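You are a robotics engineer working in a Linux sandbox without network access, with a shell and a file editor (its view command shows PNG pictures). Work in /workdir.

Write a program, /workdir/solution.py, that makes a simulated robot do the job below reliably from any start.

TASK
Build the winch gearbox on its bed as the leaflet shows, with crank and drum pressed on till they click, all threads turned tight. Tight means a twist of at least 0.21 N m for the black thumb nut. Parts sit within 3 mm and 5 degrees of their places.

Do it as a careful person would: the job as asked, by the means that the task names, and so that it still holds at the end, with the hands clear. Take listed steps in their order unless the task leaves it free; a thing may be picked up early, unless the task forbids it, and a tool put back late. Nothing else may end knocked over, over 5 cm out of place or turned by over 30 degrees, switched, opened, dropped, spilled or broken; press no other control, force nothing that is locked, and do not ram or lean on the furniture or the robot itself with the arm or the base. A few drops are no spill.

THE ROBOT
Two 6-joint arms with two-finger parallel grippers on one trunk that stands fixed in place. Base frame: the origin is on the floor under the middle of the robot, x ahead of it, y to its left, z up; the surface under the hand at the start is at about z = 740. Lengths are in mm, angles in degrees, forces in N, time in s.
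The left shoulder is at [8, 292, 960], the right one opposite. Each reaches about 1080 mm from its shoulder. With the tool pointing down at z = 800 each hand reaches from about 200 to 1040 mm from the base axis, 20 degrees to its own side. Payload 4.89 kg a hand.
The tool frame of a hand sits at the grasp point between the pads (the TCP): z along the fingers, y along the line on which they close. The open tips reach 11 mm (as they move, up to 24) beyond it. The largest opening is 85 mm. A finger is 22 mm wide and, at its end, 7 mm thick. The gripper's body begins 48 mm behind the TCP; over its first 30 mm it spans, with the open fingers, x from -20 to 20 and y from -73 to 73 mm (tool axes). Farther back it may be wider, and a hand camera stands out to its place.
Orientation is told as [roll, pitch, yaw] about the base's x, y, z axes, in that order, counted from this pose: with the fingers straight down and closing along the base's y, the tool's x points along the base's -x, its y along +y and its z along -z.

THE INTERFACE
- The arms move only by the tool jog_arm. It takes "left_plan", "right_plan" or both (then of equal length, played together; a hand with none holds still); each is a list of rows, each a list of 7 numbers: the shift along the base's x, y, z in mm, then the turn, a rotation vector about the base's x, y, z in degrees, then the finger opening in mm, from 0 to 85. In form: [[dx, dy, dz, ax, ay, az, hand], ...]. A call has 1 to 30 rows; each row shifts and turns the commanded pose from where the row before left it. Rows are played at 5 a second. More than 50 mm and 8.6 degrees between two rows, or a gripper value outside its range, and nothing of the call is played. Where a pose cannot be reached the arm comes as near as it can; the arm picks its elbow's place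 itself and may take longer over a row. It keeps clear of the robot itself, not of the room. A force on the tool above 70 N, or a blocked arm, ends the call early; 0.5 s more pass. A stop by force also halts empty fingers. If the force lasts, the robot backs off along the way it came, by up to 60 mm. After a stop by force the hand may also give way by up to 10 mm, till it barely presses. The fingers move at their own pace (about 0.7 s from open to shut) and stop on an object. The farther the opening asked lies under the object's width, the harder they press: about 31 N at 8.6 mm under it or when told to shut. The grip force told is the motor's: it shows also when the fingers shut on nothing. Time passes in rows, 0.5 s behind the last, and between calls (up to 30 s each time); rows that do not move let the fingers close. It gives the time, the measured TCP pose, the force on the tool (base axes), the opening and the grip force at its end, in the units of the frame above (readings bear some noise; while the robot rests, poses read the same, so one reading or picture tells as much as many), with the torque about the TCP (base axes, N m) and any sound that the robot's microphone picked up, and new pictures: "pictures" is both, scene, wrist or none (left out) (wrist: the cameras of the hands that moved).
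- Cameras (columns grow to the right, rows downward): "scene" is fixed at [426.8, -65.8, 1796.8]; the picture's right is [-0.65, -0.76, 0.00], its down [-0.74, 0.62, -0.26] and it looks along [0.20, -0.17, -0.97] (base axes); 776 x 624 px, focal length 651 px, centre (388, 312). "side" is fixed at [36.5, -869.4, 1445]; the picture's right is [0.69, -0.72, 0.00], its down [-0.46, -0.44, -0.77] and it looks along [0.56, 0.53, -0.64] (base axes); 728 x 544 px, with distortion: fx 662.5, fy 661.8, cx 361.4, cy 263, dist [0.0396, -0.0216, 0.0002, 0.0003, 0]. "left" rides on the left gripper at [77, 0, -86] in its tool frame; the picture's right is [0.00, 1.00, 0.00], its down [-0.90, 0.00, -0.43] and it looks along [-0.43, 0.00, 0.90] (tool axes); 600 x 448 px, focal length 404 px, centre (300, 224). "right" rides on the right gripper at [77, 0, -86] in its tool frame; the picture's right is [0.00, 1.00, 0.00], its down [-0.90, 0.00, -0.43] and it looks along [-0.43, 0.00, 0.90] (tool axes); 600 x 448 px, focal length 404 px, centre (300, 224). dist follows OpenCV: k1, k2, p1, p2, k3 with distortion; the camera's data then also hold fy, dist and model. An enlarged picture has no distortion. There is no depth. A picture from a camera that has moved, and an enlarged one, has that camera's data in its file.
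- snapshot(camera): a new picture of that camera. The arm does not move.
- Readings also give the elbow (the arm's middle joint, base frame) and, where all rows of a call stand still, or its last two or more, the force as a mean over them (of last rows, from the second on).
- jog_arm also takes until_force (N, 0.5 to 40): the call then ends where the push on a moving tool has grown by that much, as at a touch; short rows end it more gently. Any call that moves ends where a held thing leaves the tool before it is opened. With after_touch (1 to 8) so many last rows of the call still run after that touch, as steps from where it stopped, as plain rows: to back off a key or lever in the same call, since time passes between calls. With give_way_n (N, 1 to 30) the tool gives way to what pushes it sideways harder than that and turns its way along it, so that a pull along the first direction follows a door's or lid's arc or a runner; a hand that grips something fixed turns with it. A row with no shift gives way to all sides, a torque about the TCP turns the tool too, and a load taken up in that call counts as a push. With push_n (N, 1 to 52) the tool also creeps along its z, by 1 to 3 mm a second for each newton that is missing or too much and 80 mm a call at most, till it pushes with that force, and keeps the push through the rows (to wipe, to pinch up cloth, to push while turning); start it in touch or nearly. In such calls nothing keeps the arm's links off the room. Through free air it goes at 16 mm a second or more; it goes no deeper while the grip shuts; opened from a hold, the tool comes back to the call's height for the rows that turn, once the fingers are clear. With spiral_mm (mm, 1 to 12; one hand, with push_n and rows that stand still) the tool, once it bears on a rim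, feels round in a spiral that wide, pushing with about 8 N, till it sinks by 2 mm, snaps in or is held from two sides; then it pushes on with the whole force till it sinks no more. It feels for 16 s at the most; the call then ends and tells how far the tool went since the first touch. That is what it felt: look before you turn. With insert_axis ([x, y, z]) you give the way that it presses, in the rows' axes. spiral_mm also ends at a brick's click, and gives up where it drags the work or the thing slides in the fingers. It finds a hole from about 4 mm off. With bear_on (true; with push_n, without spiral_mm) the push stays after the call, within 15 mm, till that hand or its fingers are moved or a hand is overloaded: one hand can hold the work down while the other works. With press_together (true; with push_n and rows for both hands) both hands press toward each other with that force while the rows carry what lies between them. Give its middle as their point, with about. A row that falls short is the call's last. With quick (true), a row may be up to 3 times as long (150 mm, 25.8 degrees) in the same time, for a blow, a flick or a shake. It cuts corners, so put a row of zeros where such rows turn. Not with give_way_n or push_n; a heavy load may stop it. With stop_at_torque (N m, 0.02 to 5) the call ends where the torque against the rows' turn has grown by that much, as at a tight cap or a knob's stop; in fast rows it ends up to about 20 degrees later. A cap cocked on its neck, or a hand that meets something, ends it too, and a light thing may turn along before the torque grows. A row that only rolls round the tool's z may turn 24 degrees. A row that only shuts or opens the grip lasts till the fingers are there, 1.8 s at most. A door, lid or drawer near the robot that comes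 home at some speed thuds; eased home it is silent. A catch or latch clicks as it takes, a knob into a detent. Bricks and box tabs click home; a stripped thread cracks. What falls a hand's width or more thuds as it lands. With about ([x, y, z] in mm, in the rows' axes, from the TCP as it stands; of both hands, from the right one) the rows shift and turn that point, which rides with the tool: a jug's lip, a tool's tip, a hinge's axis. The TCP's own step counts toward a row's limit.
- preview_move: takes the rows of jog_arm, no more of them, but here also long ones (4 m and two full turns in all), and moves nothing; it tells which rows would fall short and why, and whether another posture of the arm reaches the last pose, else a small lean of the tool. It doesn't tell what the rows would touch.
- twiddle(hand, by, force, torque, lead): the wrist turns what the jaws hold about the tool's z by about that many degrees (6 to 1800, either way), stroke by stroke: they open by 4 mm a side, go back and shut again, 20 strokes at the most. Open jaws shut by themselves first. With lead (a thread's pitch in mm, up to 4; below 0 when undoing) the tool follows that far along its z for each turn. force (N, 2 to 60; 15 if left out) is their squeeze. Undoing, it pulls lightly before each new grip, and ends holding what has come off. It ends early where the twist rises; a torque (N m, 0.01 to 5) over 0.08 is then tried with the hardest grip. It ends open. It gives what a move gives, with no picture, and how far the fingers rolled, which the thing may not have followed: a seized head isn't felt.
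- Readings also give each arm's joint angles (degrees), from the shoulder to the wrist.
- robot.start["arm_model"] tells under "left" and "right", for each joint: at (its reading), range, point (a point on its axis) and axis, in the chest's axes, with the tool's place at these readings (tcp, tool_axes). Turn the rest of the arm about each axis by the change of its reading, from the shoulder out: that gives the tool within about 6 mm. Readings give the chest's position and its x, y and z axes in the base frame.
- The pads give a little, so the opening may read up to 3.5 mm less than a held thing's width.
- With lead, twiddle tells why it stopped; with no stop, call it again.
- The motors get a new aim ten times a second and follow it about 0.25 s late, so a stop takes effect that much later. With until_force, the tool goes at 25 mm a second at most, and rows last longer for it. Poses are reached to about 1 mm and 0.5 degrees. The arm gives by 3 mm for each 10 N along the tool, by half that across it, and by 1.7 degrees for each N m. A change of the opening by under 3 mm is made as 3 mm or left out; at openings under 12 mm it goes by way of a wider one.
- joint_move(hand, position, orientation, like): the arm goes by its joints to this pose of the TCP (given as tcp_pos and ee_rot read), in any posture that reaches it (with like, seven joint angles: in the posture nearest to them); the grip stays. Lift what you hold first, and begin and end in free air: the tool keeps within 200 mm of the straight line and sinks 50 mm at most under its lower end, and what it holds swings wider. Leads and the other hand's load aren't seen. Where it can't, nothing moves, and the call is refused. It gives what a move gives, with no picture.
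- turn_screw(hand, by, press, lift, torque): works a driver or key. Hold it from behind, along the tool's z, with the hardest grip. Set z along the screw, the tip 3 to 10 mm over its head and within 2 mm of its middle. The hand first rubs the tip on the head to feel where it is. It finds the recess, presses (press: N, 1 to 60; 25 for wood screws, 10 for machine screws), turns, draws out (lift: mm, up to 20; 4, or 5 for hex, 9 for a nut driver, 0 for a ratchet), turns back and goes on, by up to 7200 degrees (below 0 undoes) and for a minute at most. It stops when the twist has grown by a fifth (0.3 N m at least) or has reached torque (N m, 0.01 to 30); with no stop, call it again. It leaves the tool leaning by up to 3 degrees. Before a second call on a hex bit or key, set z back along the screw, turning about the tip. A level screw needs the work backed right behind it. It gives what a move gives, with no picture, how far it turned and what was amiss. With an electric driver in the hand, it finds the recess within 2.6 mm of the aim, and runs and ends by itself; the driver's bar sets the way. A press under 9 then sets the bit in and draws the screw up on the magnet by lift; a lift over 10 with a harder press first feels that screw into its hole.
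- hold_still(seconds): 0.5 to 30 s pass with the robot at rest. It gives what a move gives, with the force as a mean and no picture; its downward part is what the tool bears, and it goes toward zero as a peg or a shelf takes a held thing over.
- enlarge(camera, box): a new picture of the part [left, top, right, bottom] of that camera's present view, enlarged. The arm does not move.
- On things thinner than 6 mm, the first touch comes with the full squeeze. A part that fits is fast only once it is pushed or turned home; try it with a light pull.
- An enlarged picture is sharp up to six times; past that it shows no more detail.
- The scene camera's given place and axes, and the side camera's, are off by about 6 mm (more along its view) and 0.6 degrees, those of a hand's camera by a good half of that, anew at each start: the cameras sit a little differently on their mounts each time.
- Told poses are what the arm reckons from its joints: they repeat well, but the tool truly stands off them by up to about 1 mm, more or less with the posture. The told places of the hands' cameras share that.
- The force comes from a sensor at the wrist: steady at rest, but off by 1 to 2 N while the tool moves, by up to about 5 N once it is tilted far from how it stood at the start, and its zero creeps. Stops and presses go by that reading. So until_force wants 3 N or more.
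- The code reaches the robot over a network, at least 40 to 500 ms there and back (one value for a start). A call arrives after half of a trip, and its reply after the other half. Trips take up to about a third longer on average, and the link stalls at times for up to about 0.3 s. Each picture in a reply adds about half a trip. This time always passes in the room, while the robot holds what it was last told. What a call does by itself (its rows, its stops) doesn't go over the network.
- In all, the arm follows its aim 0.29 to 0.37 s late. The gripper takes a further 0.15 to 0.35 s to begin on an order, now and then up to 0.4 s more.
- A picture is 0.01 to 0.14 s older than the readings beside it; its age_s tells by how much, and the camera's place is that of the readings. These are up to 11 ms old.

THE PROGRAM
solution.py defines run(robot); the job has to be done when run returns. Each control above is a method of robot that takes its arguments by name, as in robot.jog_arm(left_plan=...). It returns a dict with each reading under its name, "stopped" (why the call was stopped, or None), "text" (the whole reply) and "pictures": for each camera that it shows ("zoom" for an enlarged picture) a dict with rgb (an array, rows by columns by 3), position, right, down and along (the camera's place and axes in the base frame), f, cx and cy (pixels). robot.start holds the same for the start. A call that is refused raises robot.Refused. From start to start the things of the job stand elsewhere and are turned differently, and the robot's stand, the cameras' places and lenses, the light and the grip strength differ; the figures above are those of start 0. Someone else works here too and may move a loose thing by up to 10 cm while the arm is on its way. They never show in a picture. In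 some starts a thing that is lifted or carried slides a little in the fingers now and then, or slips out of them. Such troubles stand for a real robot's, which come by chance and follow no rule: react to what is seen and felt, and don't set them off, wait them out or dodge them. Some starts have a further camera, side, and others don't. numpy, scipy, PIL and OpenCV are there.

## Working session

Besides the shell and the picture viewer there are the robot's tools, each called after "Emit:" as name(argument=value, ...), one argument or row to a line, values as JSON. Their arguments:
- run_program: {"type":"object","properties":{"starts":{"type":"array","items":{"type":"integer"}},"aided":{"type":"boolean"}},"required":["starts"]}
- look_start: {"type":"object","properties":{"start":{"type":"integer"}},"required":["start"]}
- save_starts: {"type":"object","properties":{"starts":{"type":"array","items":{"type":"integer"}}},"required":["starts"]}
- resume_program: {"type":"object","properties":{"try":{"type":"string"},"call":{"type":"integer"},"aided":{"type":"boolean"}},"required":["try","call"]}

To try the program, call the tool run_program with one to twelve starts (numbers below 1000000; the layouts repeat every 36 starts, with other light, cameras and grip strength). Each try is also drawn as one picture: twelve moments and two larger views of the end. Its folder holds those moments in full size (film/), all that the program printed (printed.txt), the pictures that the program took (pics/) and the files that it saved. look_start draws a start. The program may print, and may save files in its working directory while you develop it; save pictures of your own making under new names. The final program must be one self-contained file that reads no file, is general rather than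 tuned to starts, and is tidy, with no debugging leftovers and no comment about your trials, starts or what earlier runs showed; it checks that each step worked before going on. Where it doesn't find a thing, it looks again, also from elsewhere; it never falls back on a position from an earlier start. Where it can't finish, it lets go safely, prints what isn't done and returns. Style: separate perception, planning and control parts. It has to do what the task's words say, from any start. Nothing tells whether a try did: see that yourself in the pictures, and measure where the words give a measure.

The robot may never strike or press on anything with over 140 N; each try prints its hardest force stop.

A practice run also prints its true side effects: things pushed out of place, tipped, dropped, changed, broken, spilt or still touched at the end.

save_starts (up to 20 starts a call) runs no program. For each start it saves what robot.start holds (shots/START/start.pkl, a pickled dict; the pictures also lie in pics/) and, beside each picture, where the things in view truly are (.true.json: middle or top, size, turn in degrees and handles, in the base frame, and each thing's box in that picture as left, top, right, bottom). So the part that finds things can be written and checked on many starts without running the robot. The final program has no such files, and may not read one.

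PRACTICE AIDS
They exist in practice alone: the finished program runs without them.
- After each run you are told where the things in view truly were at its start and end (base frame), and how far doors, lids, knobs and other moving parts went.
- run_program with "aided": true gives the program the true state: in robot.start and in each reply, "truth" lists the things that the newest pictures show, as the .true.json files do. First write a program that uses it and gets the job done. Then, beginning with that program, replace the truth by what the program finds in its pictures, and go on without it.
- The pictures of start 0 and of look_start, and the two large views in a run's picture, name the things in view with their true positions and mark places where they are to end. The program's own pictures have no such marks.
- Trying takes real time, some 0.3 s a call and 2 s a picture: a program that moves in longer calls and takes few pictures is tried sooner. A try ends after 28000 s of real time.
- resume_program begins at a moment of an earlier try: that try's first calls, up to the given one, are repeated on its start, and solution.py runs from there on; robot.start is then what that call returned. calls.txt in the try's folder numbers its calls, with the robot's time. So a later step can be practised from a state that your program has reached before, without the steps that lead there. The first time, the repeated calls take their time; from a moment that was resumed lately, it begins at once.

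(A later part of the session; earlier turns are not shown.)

Emit:
run_program(
  starts=[2012,2013,2014,2015,2016,2017,2018,2019,2020,2021,2022,2023],
  aided=false,
)

```text
start 2012: the program ran to its end; ended at 994 s after 294 calls; force stops 0; side effects: none; picture: runs/032_start2012/film.png
truly, at the start (base frame, mm): steel axle middle [746.0, 9.0, 775.0], turned -87.0 degrees; steel axle middle [747.0, -21.0, 775.0], turned -87.0 degrees; steel axle middle [749.0, -51.0, 775.0], turned -87.0 degrees; steel axle middle [750.0, -81.0, 775.0], turned -87.0 degrees; short spacer middle [975.0, -560.0, 745.0], turned -6.0 degrees; long spacer middle [776.0, -437.0, 750.0], turned -118.0 degrees; crank pinion middle [927.0, -15.0, 767.0], turned -92.0 degrees; double gear middle [649.0, -146.0, 749.0], turned -167.0 degrees; double gear middle [965.0, 160.0, 749.0], turned -100.0 degrees; drum gear middle [823.0, 0.0, 757.0], turned -107.0 degrees; bearing bridge middle [893.0, -208.0, 756.0], turned -77.0 degrees; black thumb nut middle [671.0, -221.0, 747.0], turned 56.0 degrees; black thumb nut middle [784.0, -511.0, 747.0], turned 47.0 degrees; hand crank middle [916.0, -410.0, 760.0], turned -103.0 degrees; string drum middle [870.0, -511.0, 754.0], turned -39.0 degrees; axle block middle [748.0, -36.0, 751.0], turned -87.0 degrees
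truly, at the end (base frame, mm): steel axle middle [783.0, -307.0, 782.0], turned -103.0 degrees; steel axle middle [782.0, -269.0, 782.0], turned -104.0 degrees; steel axle middle [782.0, -231.0, 782.0], turned -85.0 degrees; steel axle middle [782.0, -193.0, 782.0], turned -92.0 degrees; short spacer middle [782.0, -269.0, 775.0], turned 0.0 degrees; long spacer middle [782.0, -307.0, 780.0], turned -114.0 degrees; crank pinion middle [782.0, -193.0, 797.0], turned -62.0 degrees; double gear middle [782.0, -231.0, 779.0], turned -179.0 degrees; double gear middle [782.0, -269.0, 789.0], turned -120.0 degrees; drum gear middle [783.0, -307.0, 807.0], turned -107.0 degrees; bearing bridge middle [783.0, -250.0, 805.0], turned -90.0 degrees; black thumb nut middle [782.0, -142.0, 816.0], turned 31.0 degrees; black thumb nut middle [782.0, -358.0, 816.0], turned 24.0 degrees; hand crank middle [782.0, -203.0, 831.0], turned -90.0 degrees; string drum middle [783.0, -307.0, 825.0], turned -39.0 degrees
done: axle 1
done: axle 2
done: axle 3
done: axle 4
done: short spacer
done: long spacer
done: crank pinion
done: first double gear
done: second double gear
done: drum gear
done: bridge
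done: thumb nut 1
done: thumb nut 2
done: drum
done: crank

start 2013: the program ran to its end; ended at 917 s after 273 calls; force stops 0; side effects: none; picture: runs/032_start2013/film.png
truly, at the start (base frame, mm): steel axle middle [697.0, -35.0, 775.0], turned -98.0 degrees; steel axle middle [693.0, -65.0, 775.0], turned -98.0 degrees; steel axle middle [688.0, -94.0, 775.0], turned -98.0 degrees; steel axle middle [684.0, -124.0, 775.0], turned -98.0 degrees; short spacer middle [803.0, -196.0, 745.0], turned 17.0 degrees; long spacer middle [815.0, -395.0, 750.0], turned 140.0 degrees; crank pinion middle [596.0, -340.0, 767.0], turned 14.0 degrees; double gear middle [842.0, -56.0, 749.0], turned 116.0 degrees; double gear middle [982.0, -40.0, 749.0], turned -18.0 degrees; drum gear middle [605.0, -219.0, 757.0], turned 41.0 degrees; bearing bridge middle [877.0, -257.0, 756.0], turned -81.0 degrees; black thumb nut middle [639.0, -447.0, 747.0], turned 177.0 degrees; black thumb nut middle [727.0, -477.0, 747.0], turned -43.0 degrees; hand crank middle [916.0, -529.0, 760.0], turned -83.0 degrees; string drum middle [911.0, -633.0, 754.0], turned 173.0 degrees; axle block middle [691.0, -79.0, 751.0], turned -98.0 degrees
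truly, at the end (base frame, mm): steel axle middle [732.0, -357.0, 782.0], turned -103.0 degrees; steel axle middle [732.0, -319.0, 782.0], turned -100.0 degrees; steel axle middle [732.0, -281.0, 782.0], turned -100.0 degrees; steel axle middle [732.0, -243.0, 782.0], turned -104.0 degrees; short spacer middle [732.0, -319.0, 775.0], turned -33.0 degrees; long spacer middle [732.0, -357.0, 780.0], turned 140.0 degrees; crank pinion middle [732.0, -243.0, 797.0], turned -62.0 degrees; double gear middle [732.0, -281.0, 779.0], turned 147.0 degrees; double gear middle [732.0, -319.0, 789.0], turned 12.0 degrees; drum gear middle [733.0, -357.0, 807.0], turned 41.0 degrees; bearing bridge middle [732.0, -300.0, 805.0], turned -90.0 degrees; black thumb nut middle [732.0, -192.0, 816.0], turned 155.0 degrees; black thumb nut middle [732.0, -408.0, 816.0], turned -66.0 degrees; hand crank middle [732.0, -253.0, 831.0], turned -90.0 degrees; string drum middle [733.0, -357.0, 825.0], turned 173.0 degrees
done: axle 1
done: axle 2
done: axle 3
done: axle 4
done: short spacer
done: long spacer
done: crank pinion
done: first double gear
done: second double gear
done: drum gear
done: bridge
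done: thumb nut 1
done: thumb nut 2
done: drum
done: crank

start 2014: the program ran to its end; ended at 1043 s after 329 calls; force stops 0; side effects: none; picture: runs/032_start2014/film.png
truly, at the start (base frame, mm): steel axle middle [674.0, -93.0, 775.0], turned -125.0 degrees; steel axle middle [657.0, -118.0, 775.0], turned -125.0 degrees; steel axle middle [639.0, -142.0, 775.0], turned -125.0 degrees; steel axle middle [622.0, -167.0, 775.0], turned -125.0 degrees; short spacer middle [599.0, -386.0, 745.0], turned 101.0 degrees; long spacer middle [836.0, -582.0, 750.0], turned -38.0 degrees; crank pinion middle [671.0, -28.0, 767.0], turned 93.0 degrees; double gear middle [687.0, 67.0, 749.0], turned -29.0 degrees; double gear middle [998.0, 32.0, 749.0], turned -171.0 degrees; drum gear middle [860.0, 68.0, 757.0], turned 89.0 degrees; bearing bridge middle [904.0, -215.0, 756.0], turned -86.0 degrees; black thumb nut middle [870.0, -427.0, 747.0], turned 167.0 degrees; black thumb nut middle [898.0, -527.0, 747.0], turned 15.0 degrees; hand crank middle [772.0, -515.0, 760.0], turned 18.0 degrees; string drum middle [701.0, -405.0, 754.0], turned -76.0 degrees; red thumb nut middle [867.0, 310.0, 855.0], turned -90.0 degrees
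truly, at the end (base frame, mm): steel axle middle [782.0, -307.0, 782.0], turned -147.0 degrees; steel axle middle [782.0, -269.0, 782.0], turned -127.0 degrees; steel axle middle [782.0, -231.0, 782.0], turned -125.0 degrees; steel axle middle [782.0, -193.0, 782.0], turned -124.0 degrees; short spacer middle [782.0, -268.0, 775.0], turned 109.0 degrees; long spacer middle [782.0, -307.0, 780.0], turned -35.0 degrees; crank pinion middle [783.0, -193.0, 797.0], turned 86.0 degrees; double gear middle [782.0, -230.0, 779.0], turned -37.0 degrees; double gear middle [782.0, -269.0, 789.0], turned 168.0 degrees; drum gear middle [782.0, -307.0, 807.0], turned 90.0 degrees; bearing bridge middle [782.0, -250.0, 805.0], turned -90.0 degrees; black thumb nut middle [782.0, -142.0, 816.0], turned 146.0 degrees; black thumb nut middle [782.0, -358.0, 816.0], turned -11.0 degrees; hand crank middle [782.0, -203.0, 831.0], turned -91.0 degrees; string drum middle [782.0, -307.0, 825.0], turned -80.0 degrees
done: axle 1
done: axle 2
done: axle 3
done: axle 4
done: short spacer
long spacer: stopped in row 18 (right hand): the held thing left the tool; the commanded pose is now the measured one
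done: long spacer
done: crank pinion
done: first double gear
done: second double gear
done: drum gear
done: bridge
done: thumb nut 1
done: thumb nut 2
drum: the fingers did not close on it
done: drum
done: crank

start 2015: the program ran to its end; ended at 935 s after 274 calls; force stops 0; side effects: none; picture: runs/032_start2015/film.png
truly, at the start (base frame, mm): steel axle middle [603.0, -54.0, 775.0], turned -124.0 degrees; steel axle middle [587.0, -79.0, 775.0], turned -124.0 degrees; steel axle middle [570.0, -104.0, 775.0], turned -124.0 degrees; steel axle middle [554.0, -129.0, 775.0], turned -124.0 degrees; short spacer middle [603.0, -323.0, 745.0], turned 103.0 degrees; long spacer middle [898.0, -487.0, 750.0], turned 155.0 degrees; crank pinion middle [583.0, -369.0, 767.0], turned 71.0 degrees; double gear middle [677.0, 33.0, 749.0], turned 11.0 degrees; double gear middle [881.0, -61.0, 749.0], turned 92.0 degrees; drum gear middle [982.0, -90.0, 757.0], turned -132.0 degrees; bearing bridge middle [861.0, -242.0, 756.0], turned -90.0 degrees; black thumb nut middle [825.0, -435.0, 747.0], turned 54.0 degrees; black thumb nut middle [659.0, -379.0, 747.0], turned -135.0 degrees; hand crank middle [826.0, -530.0, 760.0], turned -33.0 degrees; string drum middle [647.0, -454.0, 754.0], turned -94.0 degrees; axle block middle [578.0, -92.0, 751.0], turned -124.0 degrees
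truly, at the end (base frame, mm): steel axle middle [733.0, -357.0, 782.0], turned -122.0 degrees; steel axle middle [733.0, -319.0, 782.0], turned -122.0 degrees; steel axle middle [732.0, -281.0, 782.0], turned -121.0 degrees; steel axle middle [732.0, -243.0, 782.0], turned -124.0 degrees; short spacer middle [732.0, -319.0, 775.0], turned 103.0 degrees; long spacer middle [732.0, -357.0, 780.0], turned 156.0 degrees; crank pinion middle [733.0, -243.0, 797.0], turned 71.0 degrees; double gear middle [732.0, -280.0, 779.0], turned 10.0 degrees; double gear middle [733.0, -319.0, 789.0], turned 94.0 degrees; drum gear middle [733.0, -357.0, 807.0], turned -131.0 degrees; bearing bridge middle [733.0, -300.0, 805.0], turned -90.0 degrees; black thumb nut middle [732.0, -408.0, 816.0], turned 36.0 degrees; black thumb nut middle [732.0, -192.0, 816.0], turned -165.0 degrees; hand crank middle [733.0, -253.0, 831.0], turned -90.0 degrees; string drum middle [733.0, -357.0, 825.0], turned -94.0 degrees
done: axle 1
done: axle 2
done: axle 3
done: axle 4
done: short spacer
done: long spacer
done: crank pinion
done: first double gear
done: second double gear
done: drum gear
done: bridge
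done: thumb nut 1
done: thumb nut 2
done: drum
done: crank

start 2016: the program ran to its end; ended at 974 s after 278 calls; force stops 0; side effects: none; picture: runs/032_start2016/film.png
truly, at the start (base frame, mm): steel axle middle [592.0, -49.0, 775.0], turned -119.0 degrees; steel axle middle [577.0, -75.0, 775.0], turned -119.0 degrees; steel axle middle [563.0, -102.0, 775.0], turned -119.0 degrees; steel axle middle [549.0, -128.0, 775.0], turned -119.0 degrees; short spacer middle [490.0, -681.0, 745.0], turned 144.0 degrees; long spacer middle [570.0, -562.0, 750.0], turned -104.0 degrees; crank pinion middle [823.0, -28.0, 767.0], turned -109.0 degrees; double gear middle [481.0, -205.0, 749.0], turned 157.0 degrees; double gear middle [773.0, -129.0, 749.0], turned -67.0 degrees; drum gear middle [743.0, -32.0, 757.0], turned -10.0 degrees; bearing bridge middle [768.0, -388.0, 756.0], turned -96.0 degrees; black thumb nut middle [501.0, -624.0, 747.0], turned -153.0 degrees; black thumb nut middle [692.0, -736.0, 747.0], turned -21.0 degrees; hand crank middle [518.0, -423.0, 760.0], turned 123.0 degrees; string drum middle [787.0, -590.0, 754.0], turned 1.0 degrees; red thumb nut middle [717.0, 210.0, 855.0], turned -90.0 degrees
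truly, at the end (base frame, mm): steel axle middle [633.0, -407.0, 782.0], turned -119.0 degrees; steel axle middle [632.0, -369.0, 782.0], turned -123.0 degrees; steel axle middle [632.0, -331.0, 782.0], turned -118.0 degrees; steel axle middle [632.0, -292.0, 782.0], turned -123.0 degrees; short spacer middle [632.0, -369.0, 775.0], turned 145.0 degrees; long spacer middle [633.0, -407.0, 780.0], turned -103.0 degrees; crank pinion middle [633.0, -292.0, 797.0], turned -111.0 degrees; double gear middle [632.0, -331.0, 779.0], turned 157.0 degrees; double gear middle [633.0, -369.0, 789.0], turned -67.0 degrees; drum gear middle [633.0, -407.0, 807.0], turned -9.0 degrees; bearing bridge middle [633.0, -349.0, 805.0], turned -90.0 degrees; black thumb nut middle [632.0, -242.0, 816.0], turned -177.0 degrees; black thumb nut middle [632.0, -458.0, 816.0], turned -44.0 degrees; hand crank middle [633.0, -302.0, 831.0], turned -88.0 degrees; string drum middle [633.0, -407.0, 825.0], turned 1.0 degrees; red thumb nut middle [717.0, 430.0, 855.0], turned -90.0 degrees
done: axle 1
done: axle 2
done: axle 3
done: axle 4
done: short spacer
done: long spacer
done: crank pinion
done: first double gear
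done: second double gear
done: drum gear
done: bridge
done: thumb nut 1
done: thumb nut 2
done: drum
done: crank

start 2017: the program ran to its end; ended at 1003 s after 298 calls; force stops 0; side effects: none; picture: runs/032_start2017/film.png
truly, at the start (base frame, mm): steel axle middle [598.0, 32.0, 775.0], turned -82.0 degrees; steel axle middle [602.0, 2.0, 775.0], turned -82.0 degrees; steel axle middle [606.0, -27.0, 775.0], turned -82.0 degrees; steel axle middle [610.0, -57.0, 775.0], turned -82.0 degrees; short spacer middle [635.0, -524.0, 745.0], turned 129.0 degrees; long spacer middle [508.0, -379.0, 750.0], turned 139.0 degrees; crank pinion middle [720.0, -133.0, 767.0], turned 105.0 degrees; double gear middle [431.0, -40.0, 749.0], turned -68.0 degrees; double gear middle [529.0, -114.0, 749.0], turned 95.0 degrees; drum gear middle [760.0, -11.0, 757.0], turned -109.0 degrees; bearing bridge middle [792.0, -210.0, 756.0], turned -84.0 degrees; black thumb nut middle [737.0, -378.0, 747.0], turned 117.0 degrees; black thumb nut middle [535.0, -593.0, 747.0], turned 77.0 degrees; hand crank middle [546.0, -240.0, 760.0], turned -23.0 degrees; string drum middle [491.0, -498.0, 754.0], turned -101.0 degrees; red thumb nut middle [717.0, 310.0, 855.0], turned -90.0 degrees
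truly, at the end (base frame, mm): steel axle middle [633.0, -307.0, 782.0], turned -74.0 degrees; steel axle middle [632.0, -269.0, 782.0], turned -87.0 degrees; steel axle middle [632.0, -231.0, 782.0], turned -84.0 degrees; steel axle middle [632.0, -193.0, 782.0], turned -86.0 degrees; short spacer middle [632.0, -269.0, 775.0], turned 128.0 degrees; long spacer middle [633.0, -307.0, 780.0], turned 137.0 degrees; crank pinion middle [632.0, -193.0, 797.0], turned 128.0 degrees; double gear middle [633.0, -231.0, 779.0], turned -71.0 degrees; double gear middle [632.0, -269.0, 789.0], turned 96.0 degrees; drum gear middle [633.0, -307.0, 807.0], turned -109.0 degrees; bearing bridge middle [633.0, -250.0, 805.0], turned -90.0 degrees; black thumb nut middle [632.0, -358.0, 816.0], turned 90.0 degrees; black thumb nut middle [632.0, -142.0, 816.0], turned 52.0 degrees; hand crank middle [632.0, -203.0, 831.0], turned -90.0 degrees; string drum middle [633.0, -307.0, 825.0], turned -102.0 degrees; red thumb nut middle [717.0, 530.0, 855.0], turned -90.0 degrees
done: axle 1
done: axle 2
done: axle 3
done: axle 4
done: short spacer
done: long spacer
done: crank pinion
done: first double gear
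done: second double gear
done: drum gear
bridge: it is no longer where it was seen
done: bridge
done: thumb nut 1
done: thumb nut 2
done: drum
done: crank

start 2018: the program ran to its end; ended at 1092 s after 298 calls; force stops 0; side effects: none; picture: runs/032_start2018/film.png
truly, at the start (base frame, mm): steel axle middle [709.0, -19.0, 775.0], turned -113.0 degrees; steel axle middle [697.0, -47.0, 775.0], turned -113.0 degrees; steel axle middle [685.0, -75.0, 775.0], turned -113.0 degrees; steel axle middle [674.0, -102.0, 775.0], turned -113.0 degrees; short spacer middle [839.0, -474.0, 745.0], turned -69.0 degrees; long spacer middle [627.0, -558.0, 750.0], turned -40.0 degrees; crank pinion middle [854.0, 25.0, 767.0], turned 8.0 degrees; double gear middle [698.0, 74.0, 749.0], turned -71.0 degrees; double gear middle [695.0, -264.0, 749.0], turned 72.0 degrees; drum gear middle [1012.0, -56.0, 757.0], turned 128.0 degrees; bearing bridge middle [904.0, -248.0, 756.0], turned -82.0 degrees; black thumb nut middle [688.0, -186.0, 747.0], turned 5.0 degrees; black thumb nut middle [765.0, -488.0, 747.0], turned -139.0 degrees; hand crank middle [682.0, -352.0, 760.0], turned 133.0 degrees; string drum middle [813.0, -555.0, 754.0], turned -138.0 degrees; axle block middle [691.0, -61.0, 751.0], turned -113.0 degrees
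truly, at the end (base frame, mm): steel axle middle [782.0, -357.0, 782.0], turned -124.0 degrees; steel axle middle [782.0, -319.0, 782.0], turned -100.0 degrees; steel axle middle [782.0, -281.0, 782.0], turned -120.0 degrees; steel axle middle [782.0, -243.0, 782.0], turned -121.0 degrees; short spacer middle [782.0, -319.0, 775.0], turned -73.0 degrees; long spacer middle [783.0, -357.0, 780.0], turned -46.0 degrees; crank pinion middle [782.0, -243.0, 797.0], turned 58.0 degrees; double gear middle [782.0, -319.0, 789.0], turned -47.0 degrees; double gear middle [782.0, -281.0, 779.0], turned 48.0 degrees; drum gear middle [783.0, -357.0, 807.0], turned 125.0 degrees; bearing bridge middle [782.0, -300.0, 805.0], turned -90.0 degrees; black thumb nut middle [782.0, -192.0, 816.0], turned -13.0 degrees; black thumb nut middle [782.0, -408.0, 816.0], turned -155.0 degrees; hand crank middle [782.0, -253.0, 831.0], turned -91.0 degrees; string drum middle [783.0, -357.0, 825.0], turned -138.0 degrees
done: axle 1
done: axle 2
done: axle 3
done: axle 4
done: short spacer
done: long spacer
done: crank pinion
done: first double gear
done: second double gear
done: drum gear
bridge: stopped in row 5 (right hand): the held thing left the tool; the commanded pose is now the measured one
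done: bridge
done: thumb nut 1
done: thumb nut 2
done: drum
done: crank

start 2019: the program ran to its end; ended at 966 s after 288 calls; force stops 0; side effects: none; picture: runs/032_start2019/film.png
truly, at the start (base frame, mm): steel axle middle [492.0, 18.0, 775.0], turned -88.0 degrees; steel axle middle [493.0, -12.0, 775.0], turned -88.0 degrees; steel axle middle [493.0, -42.0, 775.0], turned -88.0 degrees; steel axle middle [494.0, -72.0, 775.0], turned -88.0 degrees; short spacer middle [591.0, -623.0, 745.0], turned -163.0 degrees; long spacer middle [685.0, -399.0, 750.0], turned 100.0 degrees; crank pinion middle [307.0, -28.0, 767.0], turned 54.0 degrees; double gear middle [583.0, -48.0, 749.0], turned -6.0 degrees; double gear middle [607.0, 50.0, 749.0], turned -72.0 degrees; drum gear middle [706.0, 35.0, 757.0], turned -23.0 degrees; bearing bridge middle [651.0, -249.0, 756.0], turned -88.0 degrees; black thumb nut middle [398.0, -297.0, 747.0], turned 1.0 degrees; black thumb nut middle [412.0, -235.0, 747.0], turned 24.0 degrees; hand crank middle [592.0, -302.0, 760.0], turned -99.0 degrees; string drum middle [533.0, -503.0, 754.0], turned 141.0 degrees; red thumb nut middle [617.0, 310.0, 855.0], turned -90.0 degrees
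truly, at the end (base frame, mm): steel axle middle [532.0, -307.0, 782.0], turned -91.0 degrees; steel axle middle [532.0, -269.0, 782.0], turned -92.0 degrees; steel axle middle [532.0, -231.0, 782.0], turned -90.0 degrees; steel axle middle [532.0, -193.0, 782.0], turned -91.0 degrees; short spacer middle [532.0, -269.0, 775.0], turned -162.0 degrees; long spacer middle [532.0, -307.0, 780.0], turned 100.0 degrees; crank pinion middle [532.0, -193.0, 797.0], turned 67.0 degrees; double gear middle [532.0, -231.0, 779.0], turned -10.0 degrees; double gear middle [532.0, -269.0, 789.0], turned -75.0 degrees; drum gear middle [532.0, -307.0, 807.0], turned -24.0 degrees; bearing bridge middle [532.0, -250.0, 805.0], turned -90.0 degrees; black thumb nut middle [532.0, -142.0, 816.0], turned -14.0 degrees; black thumb nut middle [532.0, -358.0, 816.0], turned 3.0 degrees; hand crank middle [532.0, -203.0, 831.0], turned -90.0 degrees; string drum middle [532.0, -307.0, 825.0], turned 140.0 degrees; red thumb nut middle [617.0, 530.0, 855.0], turned -90.0 degrees
done: axle 1
done: axle 2
done: axle 3
done: axle 4
done: short spacer
done: long spacer
done: crank pinion
done: first double gear
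done: second double gear
done: drum gear
done: bridge
thumb nut 1: the fingers did not close on it
done: thumb nut 1
done: thumb nut 2
done: drum
done: crank

start 2020: the program ran to its end; ended at 902 s after 271 calls; force stops 0; side effects: none; picture: runs/032_start2020/film.png
truly, at the start (base frame, mm): steel axle middle [690.0, -149.0, 775.0], turned -115.0 degrees; steel axle middle [678.0, -177.0, 775.0], turned -115.0 degrees; steel axle middle [665.0, -204.0, 775.0], turned -115.0 degrees; steel axle middle [653.0, -231.0, 775.0], turned -115.0 degrees; short spacer middle [862.0, -209.0, 745.0], turned -38.0 degrees; long spacer middle [698.0, -395.0, 750.0], turned -92.0 degrees; crank pinion middle [783.0, -178.0, 767.0], turned 46.0 degrees; double gear middle [712.0, -52.0, 749.0], turned 155.0 degrees; double gear middle [683.0, -300.0, 749.0], turned 6.0 degrees; drum gear middle [853.0, -68.0, 757.0], turned -79.0 degrees; bearing bridge middle [916.0, -375.0, 756.0], turned -88.0 degrees; black thumb nut middle [644.0, -376.0, 747.0], turned 158.0 degrees; black thumb nut middle [812.0, -585.0, 747.0], turned -122.0 degrees; hand crank middle [661.0, -515.0, 760.0], turned 127.0 degrees; string drum middle [805.0, -717.0, 754.0], turned -130.0 degrees; axle block middle [671.0, -190.0, 751.0], turned -115.0 degrees
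truly, at the end (base frame, mm): steel axle middle [782.0, -407.0, 782.0], turned -124.0 degrees; steel axle middle [782.0, -369.0, 782.0], turned -102.0 degrees; steel axle middle [782.0, -331.0, 782.0], turned -121.0 degrees; steel axle middle [782.0, -292.0, 782.0], turned -120.0 degrees; short spacer middle [782.0, -368.0, 775.0], turned -35.0 degrees; long spacer middle [782.0, -407.0, 780.0], turned -89.0 degrees; crank pinion middle [782.0, -293.0, 797.0], turned 56.0 degrees; double gear middle [782.0, -369.0, 789.0], turned 158.0 degrees; double gear middle [782.0, -331.0, 779.0], turned -3.0 degrees; drum gear middle [782.0, -407.0, 807.0], turned -89.0 degrees; bearing bridge middle [782.0, -349.0, 805.0], turned -90.0 degrees; black thumb nut middle [782.0, -242.0, 816.0], turned 135.0 degrees; black thumb nut middle [782.0, -458.0, 816.0], turned -144.0 degrees; hand crank middle [782.0, -303.0, 831.0], turned -90.0 degrees; string drum middle [782.0, -407.0, 825.0], turned -131.0 degrees
done: axle 1
done: axle 2
done: axle 3
done: axle 4
done: short spacer
done: long spacer
done: crank pinion
done: first double gear
done: second double gear
done: drum gear
done: bridge
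done: thumb nut 1
done: thumb nut 2
done: drum
done: crank

start 2021: the program ran to its end; ended at 1185 s after 351 calls; force stops 0; side effects: none; picture: runs/032_start2021/film.png
truly, at the start (base frame, mm): steel axle middle [852.0, 30.0, 775.0], turned -90.0 degrees; steel axle middle [852.0, 0.0, 775.0], turned -90.0 degrees; steel axle middle [852.0, -30.0, 775.0], turned -90.0 degrees; steel axle middle [852.0, -60.0, 775.0], turned -90.0 degrees; short spacer middle [956.0, -589.0, 745.0], turned 46.0 degrees; long spacer middle [762.0, -149.0, 750.0], turned -158.0 degrees; crank pinion middle [799.0, 150.0, 767.0], turned 9.0 degrees; double gear middle [784.0, 39.0, 749.0], turned 89.0 degrees; double gear middle [982.0, -32.0, 749.0], turned 95.0 degrees; drum gear middle [762.0, -76.0, 757.0], turned -132.0 degrees; bearing bridge middle [1000.0, -238.0, 756.0], turned -96.0 degrees; black thumb nut middle [962.0, -647.0, 747.0], turned -155.0 degrees; black thumb nut middle [799.0, -429.0, 747.0], turned 57.0 degrees; hand crank middle [820.0, -279.0, 760.0], turned 17.0 degrees; string drum middle [892.0, -502.0, 754.0], turned 75.0 degrees; red thumb nut middle [967.0, 310.0, 855.0], turned -90.0 degrees
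truly, at the end (base frame, mm): steel axle middle [882.0, -307.0, 782.0], turned -91.0 degrees; steel axle middle [882.0, -269.0, 782.0], turned -81.0 degrees; steel axle middle [882.0, -231.0, 782.0], turned -80.0 degrees; steel axle middle [882.0, -192.0, 782.0], turned -85.0 degrees; short spacer middle [882.0, -269.0, 775.0], turned 47.0 degrees; long spacer middle [882.0, -307.0, 780.0], turned -159.0 degrees; crank pinion middle [882.0, -192.0, 797.0], turned -30.0 degrees; double gear middle [882.0, -230.0, 779.0], turned 94.0 degrees; double gear middle [883.0, -269.0, 789.0], turned 147.0 degrees; drum gear middle [882.0, -307.0, 807.0], turned -140.0 degrees; bearing bridge middle [882.0, -250.0, 805.0], turned -90.0 degrees; black thumb nut middle [882.0, -358.0, 816.0], turned -179.0 degrees; black thumb nut middle [882.0, -142.0, 816.0], turned 31.0 degrees; hand crank middle [882.0, -202.0, 831.0], turned -91.0 degrees; string drum middle [882.0, -307.0, 825.0], turned 69.0 degrees
done: axle 1
done: axle 2
done: axle 3
done: axle 4
done: short spacer
done: long spacer
done: crank pinion
first double gear: stopped in row 7 (right hand): the held thing left the tool; the commanded pose is now the measured one
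done: first double gear
done: second double gear
done: drum gear
done: bridge
done: thumb nut 1
done: thumb nut 2
drum: it does not go on to its seat
done: drum
done: crank

start 2022: the program ran to its end; ended at 973 s after 272 calls; force stops 0; side effects: none; picture: runs/032_start2022/film.png
truly, at the start (base frame, mm): steel axle middle [574.0, 58.0, 775.0], turned -117.0 degrees; steel axle middle [560.0, 32.0, 775.0], turned -117.0 degrees; steel axle middle [547.0, 5.0, 775.0], turned -117.0 degrees; steel axle middle [533.0, -22.0, 775.0], turned -117.0 degrees; short spacer middle [497.0, -546.0, 745.0], turned -10.0 degrees; long spacer middle [702.0, -363.0, 750.0], turned -15.0 degrees; crank pinion middle [445.0, -13.0, 767.0], turned -142.0 degrees; double gear middle [342.0, -38.0, 749.0], turned 176.0 degrees; double gear middle [405.0, -280.0, 749.0], turned 76.0 degrees; drum gear middle [779.0, 26.0, 757.0], turned -28.0 degrees; bearing bridge middle [630.0, -318.0, 756.0], turned -100.0 degrees; black thumb nut middle [646.0, -528.0, 747.0], turned 34.0 degrees; black thumb nut middle [677.0, -599.0, 747.0], turned 82.0 degrees; hand crank middle [419.0, -609.0, 760.0], turned -27.0 degrees; string drum middle [303.0, -350.0, 754.0], turned 153.0 degrees; red thumb nut middle [617.0, 310.0, 855.0], turned -90.0 degrees
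truly, at the end (base frame, mm): steel axle middle [532.0, -307.0, 782.0], turned -120.0 degrees; steel axle middle [532.0, -269.0, 782.0], turned -123.0 degrees; steel axle middle [532.0, -231.0, 782.0], turned -120.0 degrees; steel axle middle [532.0, -193.0, 782.0], turned -123.0 degrees; short spacer middle [532.0, -269.0, 775.0], turned -10.0 degrees; long spacer middle [532.0, -307.0, 780.0], turned -16.0 degrees; crank pinion middle [532.0, -193.0, 797.0], turned -133.0 degrees; double gear middle [533.0, -269.0, 789.0], turned 175.0 degrees; double gear middle [532.0, -231.0, 779.0], turned 73.0 degrees; drum gear middle [532.0, -307.0, 807.0], turned -28.0 degrees; bearing bridge middle [532.0, -250.0, 805.0], turned -90.0 degrees; black thumb nut middle [532.0, -142.0, 816.0], turned 17.0 degrees; black thumb nut middle [532.0, -358.0, 816.0], turned 56.0 degrees; hand crank middle [532.0, -203.0, 831.0], turned -90.0 degrees; string drum middle [532.0, -307.0, 825.0], turned 152.0 degrees; red thumb nut middle [617.0, 530.0, 855.0], turned -90.0 degrees
done: axle 1
done: axle 2
done: axle 3
done: axle 4
done: short spacer
done: long spacer
done: crank pinion
done: first double gear
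done: second double gear
done: drum gear
done: bridge
done: thumb nut 1
done: thumb nut 2
done: drum
done: crank

start 2023: the program ran to its end; ended at 972 s after 276 calls; force stops 0; side effects: none; picture: runs/032_start2023/film.png
truly, at the start (base frame, mm): steel axle middle [865.0, 22.0, 775.0], turned -123.0 degrees; steel axle middle [848.0, -3.0, 775.0], turned -123.0 degrees; steel axle middle [832.0, -29.0, 775.0], turned -123.0 degrees; steel axle middle [816.0, -54.0, 775.0], turned -123.0 degrees; short spacer middle [920.0, -551.0, 745.0], turned -113.0 degrees; long spacer middle [745.0, -371.0, 750.0], turned 6.0 degrees; crank pinion middle [733.0, -143.0, 767.0], turned 159.0 degrees; double gear middle [645.0, -4.0, 749.0], turned 1.0 degrees; double gear middle [738.0, -211.0, 749.0], turned 2.0 degrees; drum gear middle [964.0, 38.0, 757.0], turned 65.0 degrees; bearing bridge middle [963.0, -192.0, 756.0], turned -102.0 degrees; black thumb nut middle [729.0, -461.0, 747.0], turned 107.0 degrees; black thumb nut middle [874.0, -445.0, 747.0], turned -70.0 degrees; hand crank middle [1046.0, -507.0, 760.0], turned -154.0 degrees; string drum middle [856.0, -514.0, 754.0], turned -123.0 degrees; red thumb nut middle [917.0, 310.0, 855.0], turned -90.0 degrees
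truly, at the end (base frame, mm): steel axle middle [833.0, -307.0, 782.0], turned -122.0 degrees; steel axle middle [832.0, -269.0, 782.0], turned -124.0 degrees; steel axle middle [832.0, -231.0, 782.0], turned -123.0 degrees; steel axle middle [832.0, -193.0, 782.0], turned -123.0 degrees; short spacer middle [833.0, -269.0, 775.0], turned -123.0 degrees; long spacer middle [833.0, -307.0, 780.0], turned 7.0 degrees; crank pinion middle [832.0, -193.0, 797.0], turned 109.0 degrees; double gear middle [833.0, -268.0, 789.0], turned 0.0 degrees; double gear middle [832.0, -231.0, 779.0], turned 27.0 degrees; drum gear middle [833.0, -307.0, 807.0], turned 66.0 degrees; bearing bridge middle [833.0, -250.0, 805.0], turned -90.0 degrees; black thumb nut middle [832.0, -142.0, 816.0], turned 83.0 degrees; black thumb nut middle [832.0, -358.0, 816.0], turned -94.0 degrees; hand crank middle [832.0, -203.0, 831.0], turned -90.0 degrees; string drum middle [833.0, -307.0, 825.0], turned -123.0 degrees
done: axle 1
done: axle 2
done: axle 3
done: axle 4
done: short spacer
done: long spacer
done: crank pinion
done: first double gear
done: second double gear
done: drum gear
done: bridge
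done: thumb nut 1
done: thumb nut 2
done: drum
done: crank
```

```bash
cd /workdir; tail -n 62 runs/032_start2021/calls.txt | tr '\n' ';' | cut -c1-2200; echo; ls runs/032_start2021/pics | grep png | tail -n 14
```

```text
290 1028.4 s jog_arm;291 1028.5 s enlarge;292 1036.8 s jog_arm;293 1042.0 s jog_arm;294 1043.7 s jog_arm;295 1047.1 s jog_arm;296 1049.3 s jog_arm;297 1053.8 s jog_arm;298 1058.2 s jog_arm;299 1060.4 s jog_arm;300 1061.7 s jog_arm;301 1063.9 s jog_arm;302 1068.7 s jog_arm;303 1068.9 s enlarge;304 1073.8 s jog_arm;305 1074.0 s enlarge;306 1076.5 s jog_arm;307 1076.6 s enlarge;308 1080.2 s jog_arm;309 1080.3 s enlarge;310 1084.4 s jog_arm;311 1084.5 s enlarge;312 1088.5 s jog_arm;313 1088.6 s enlarge;314 1092.0 s jog_arm;315 1092.1 s enlarge;316 1094.0 s jog_arm;317 1097.4 s jog_arm;318 1099.6 s jog_arm;319 1106.0 s jog_arm;320 1108.9 s jog_arm;321 1110.3 s jog_arm;322 1112.5 s jog_arm;323 1112.6 s enlarge;324 1117.1 s jog_arm;325 1117.3 s enlarge;326 1119.2 s jog_arm;327 1121.6 s jog_arm;328 1124.4 s jog_arm;329 1126.5 s jog_arm;330 1128.1 s jog_arm;331 1135.1 s jog_arm;332 1135.2 s enlarge;333 1137.1 s jog_arm;334 1140.5 s jog_arm;335 1142.5 s jog_arm;336 1148.2 s jog_arm;337 1153.8 s jog_arm;338 1156.1 s jog_arm;339 1158.4 s jog_arm;340 1160.0 s jog_arm;341 1161.3 s jog_arm;342 1163.5 s jog_arm;343 1163.7 s enlarge;344 1168.2 s jog_arm;345 1168.4 s enlarge;346 1171.5 s jog_arm;347 1174.1 s jog_arm;348 1176.9 s jog_arm;349 1179.0 s jog_arm;350 1180.6 s jog_arm;351 1184.8 s jog_arm;

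338_zoom.png
341_zoom.png
353_zoom.png
355_zoom.png
357_zoom.png
359_zoom.png
362_zoom.png
364_zoom.png
366_zoom.png
374_zoom.png
376_zoom.png
383_zoom.png
395_zoom.png
397_zoom.png
```

```bash
cd /workdir; tail -n 82 runs/032_start2021/calls.txt | head -n 22 | tr '\n' ';'; python3 - <<'E'
import glob, cv2, numpy as np
fs = sorted(glob.glob('runs/032_start2021/pics/*_zoom.png'))[-18:-2]
ims = []
for f in fs:
    im = cv2.resize(cv2.imread(f), (320, 240))
    cv2.putText(im, f.split('/')[-1][:3], (4, 18), 0, 0.6, (0, 255, 255), 2)
    ims.append(im)
cv2.imwrite('dev/t.png', np.vstack([np.hstack(ims[k:k+4]) for k in range(0, 16, 4)]))
E
```

```text
270 940.6 s jog_arm;271 958.0 s jog_arm;272 959.4 s jog_arm;273 976.8 s jog_arm;274 978.1 s jog_arm;275 987.8 s jog_arm;276 989.1 s jog_arm;277 996.2 s jog_arm;278 1002.6 s jog_arm;279 1004.4 s jog_arm;280 1008.4 s jog_arm;281 1008.6 s enlarge;282 1013.5 s jog_arm;283 1013.7 s enlarge;284 1016.2 s jog_arm;285 1016.5 s enlarge;286 1020.0 s jog_arm;287 1020.2 s enlarge;288 1024.1 s jog_arm;289 1024.2 s enlarge;290 1028.4 s jog_arm;291 1028.5 s enlarge;
```

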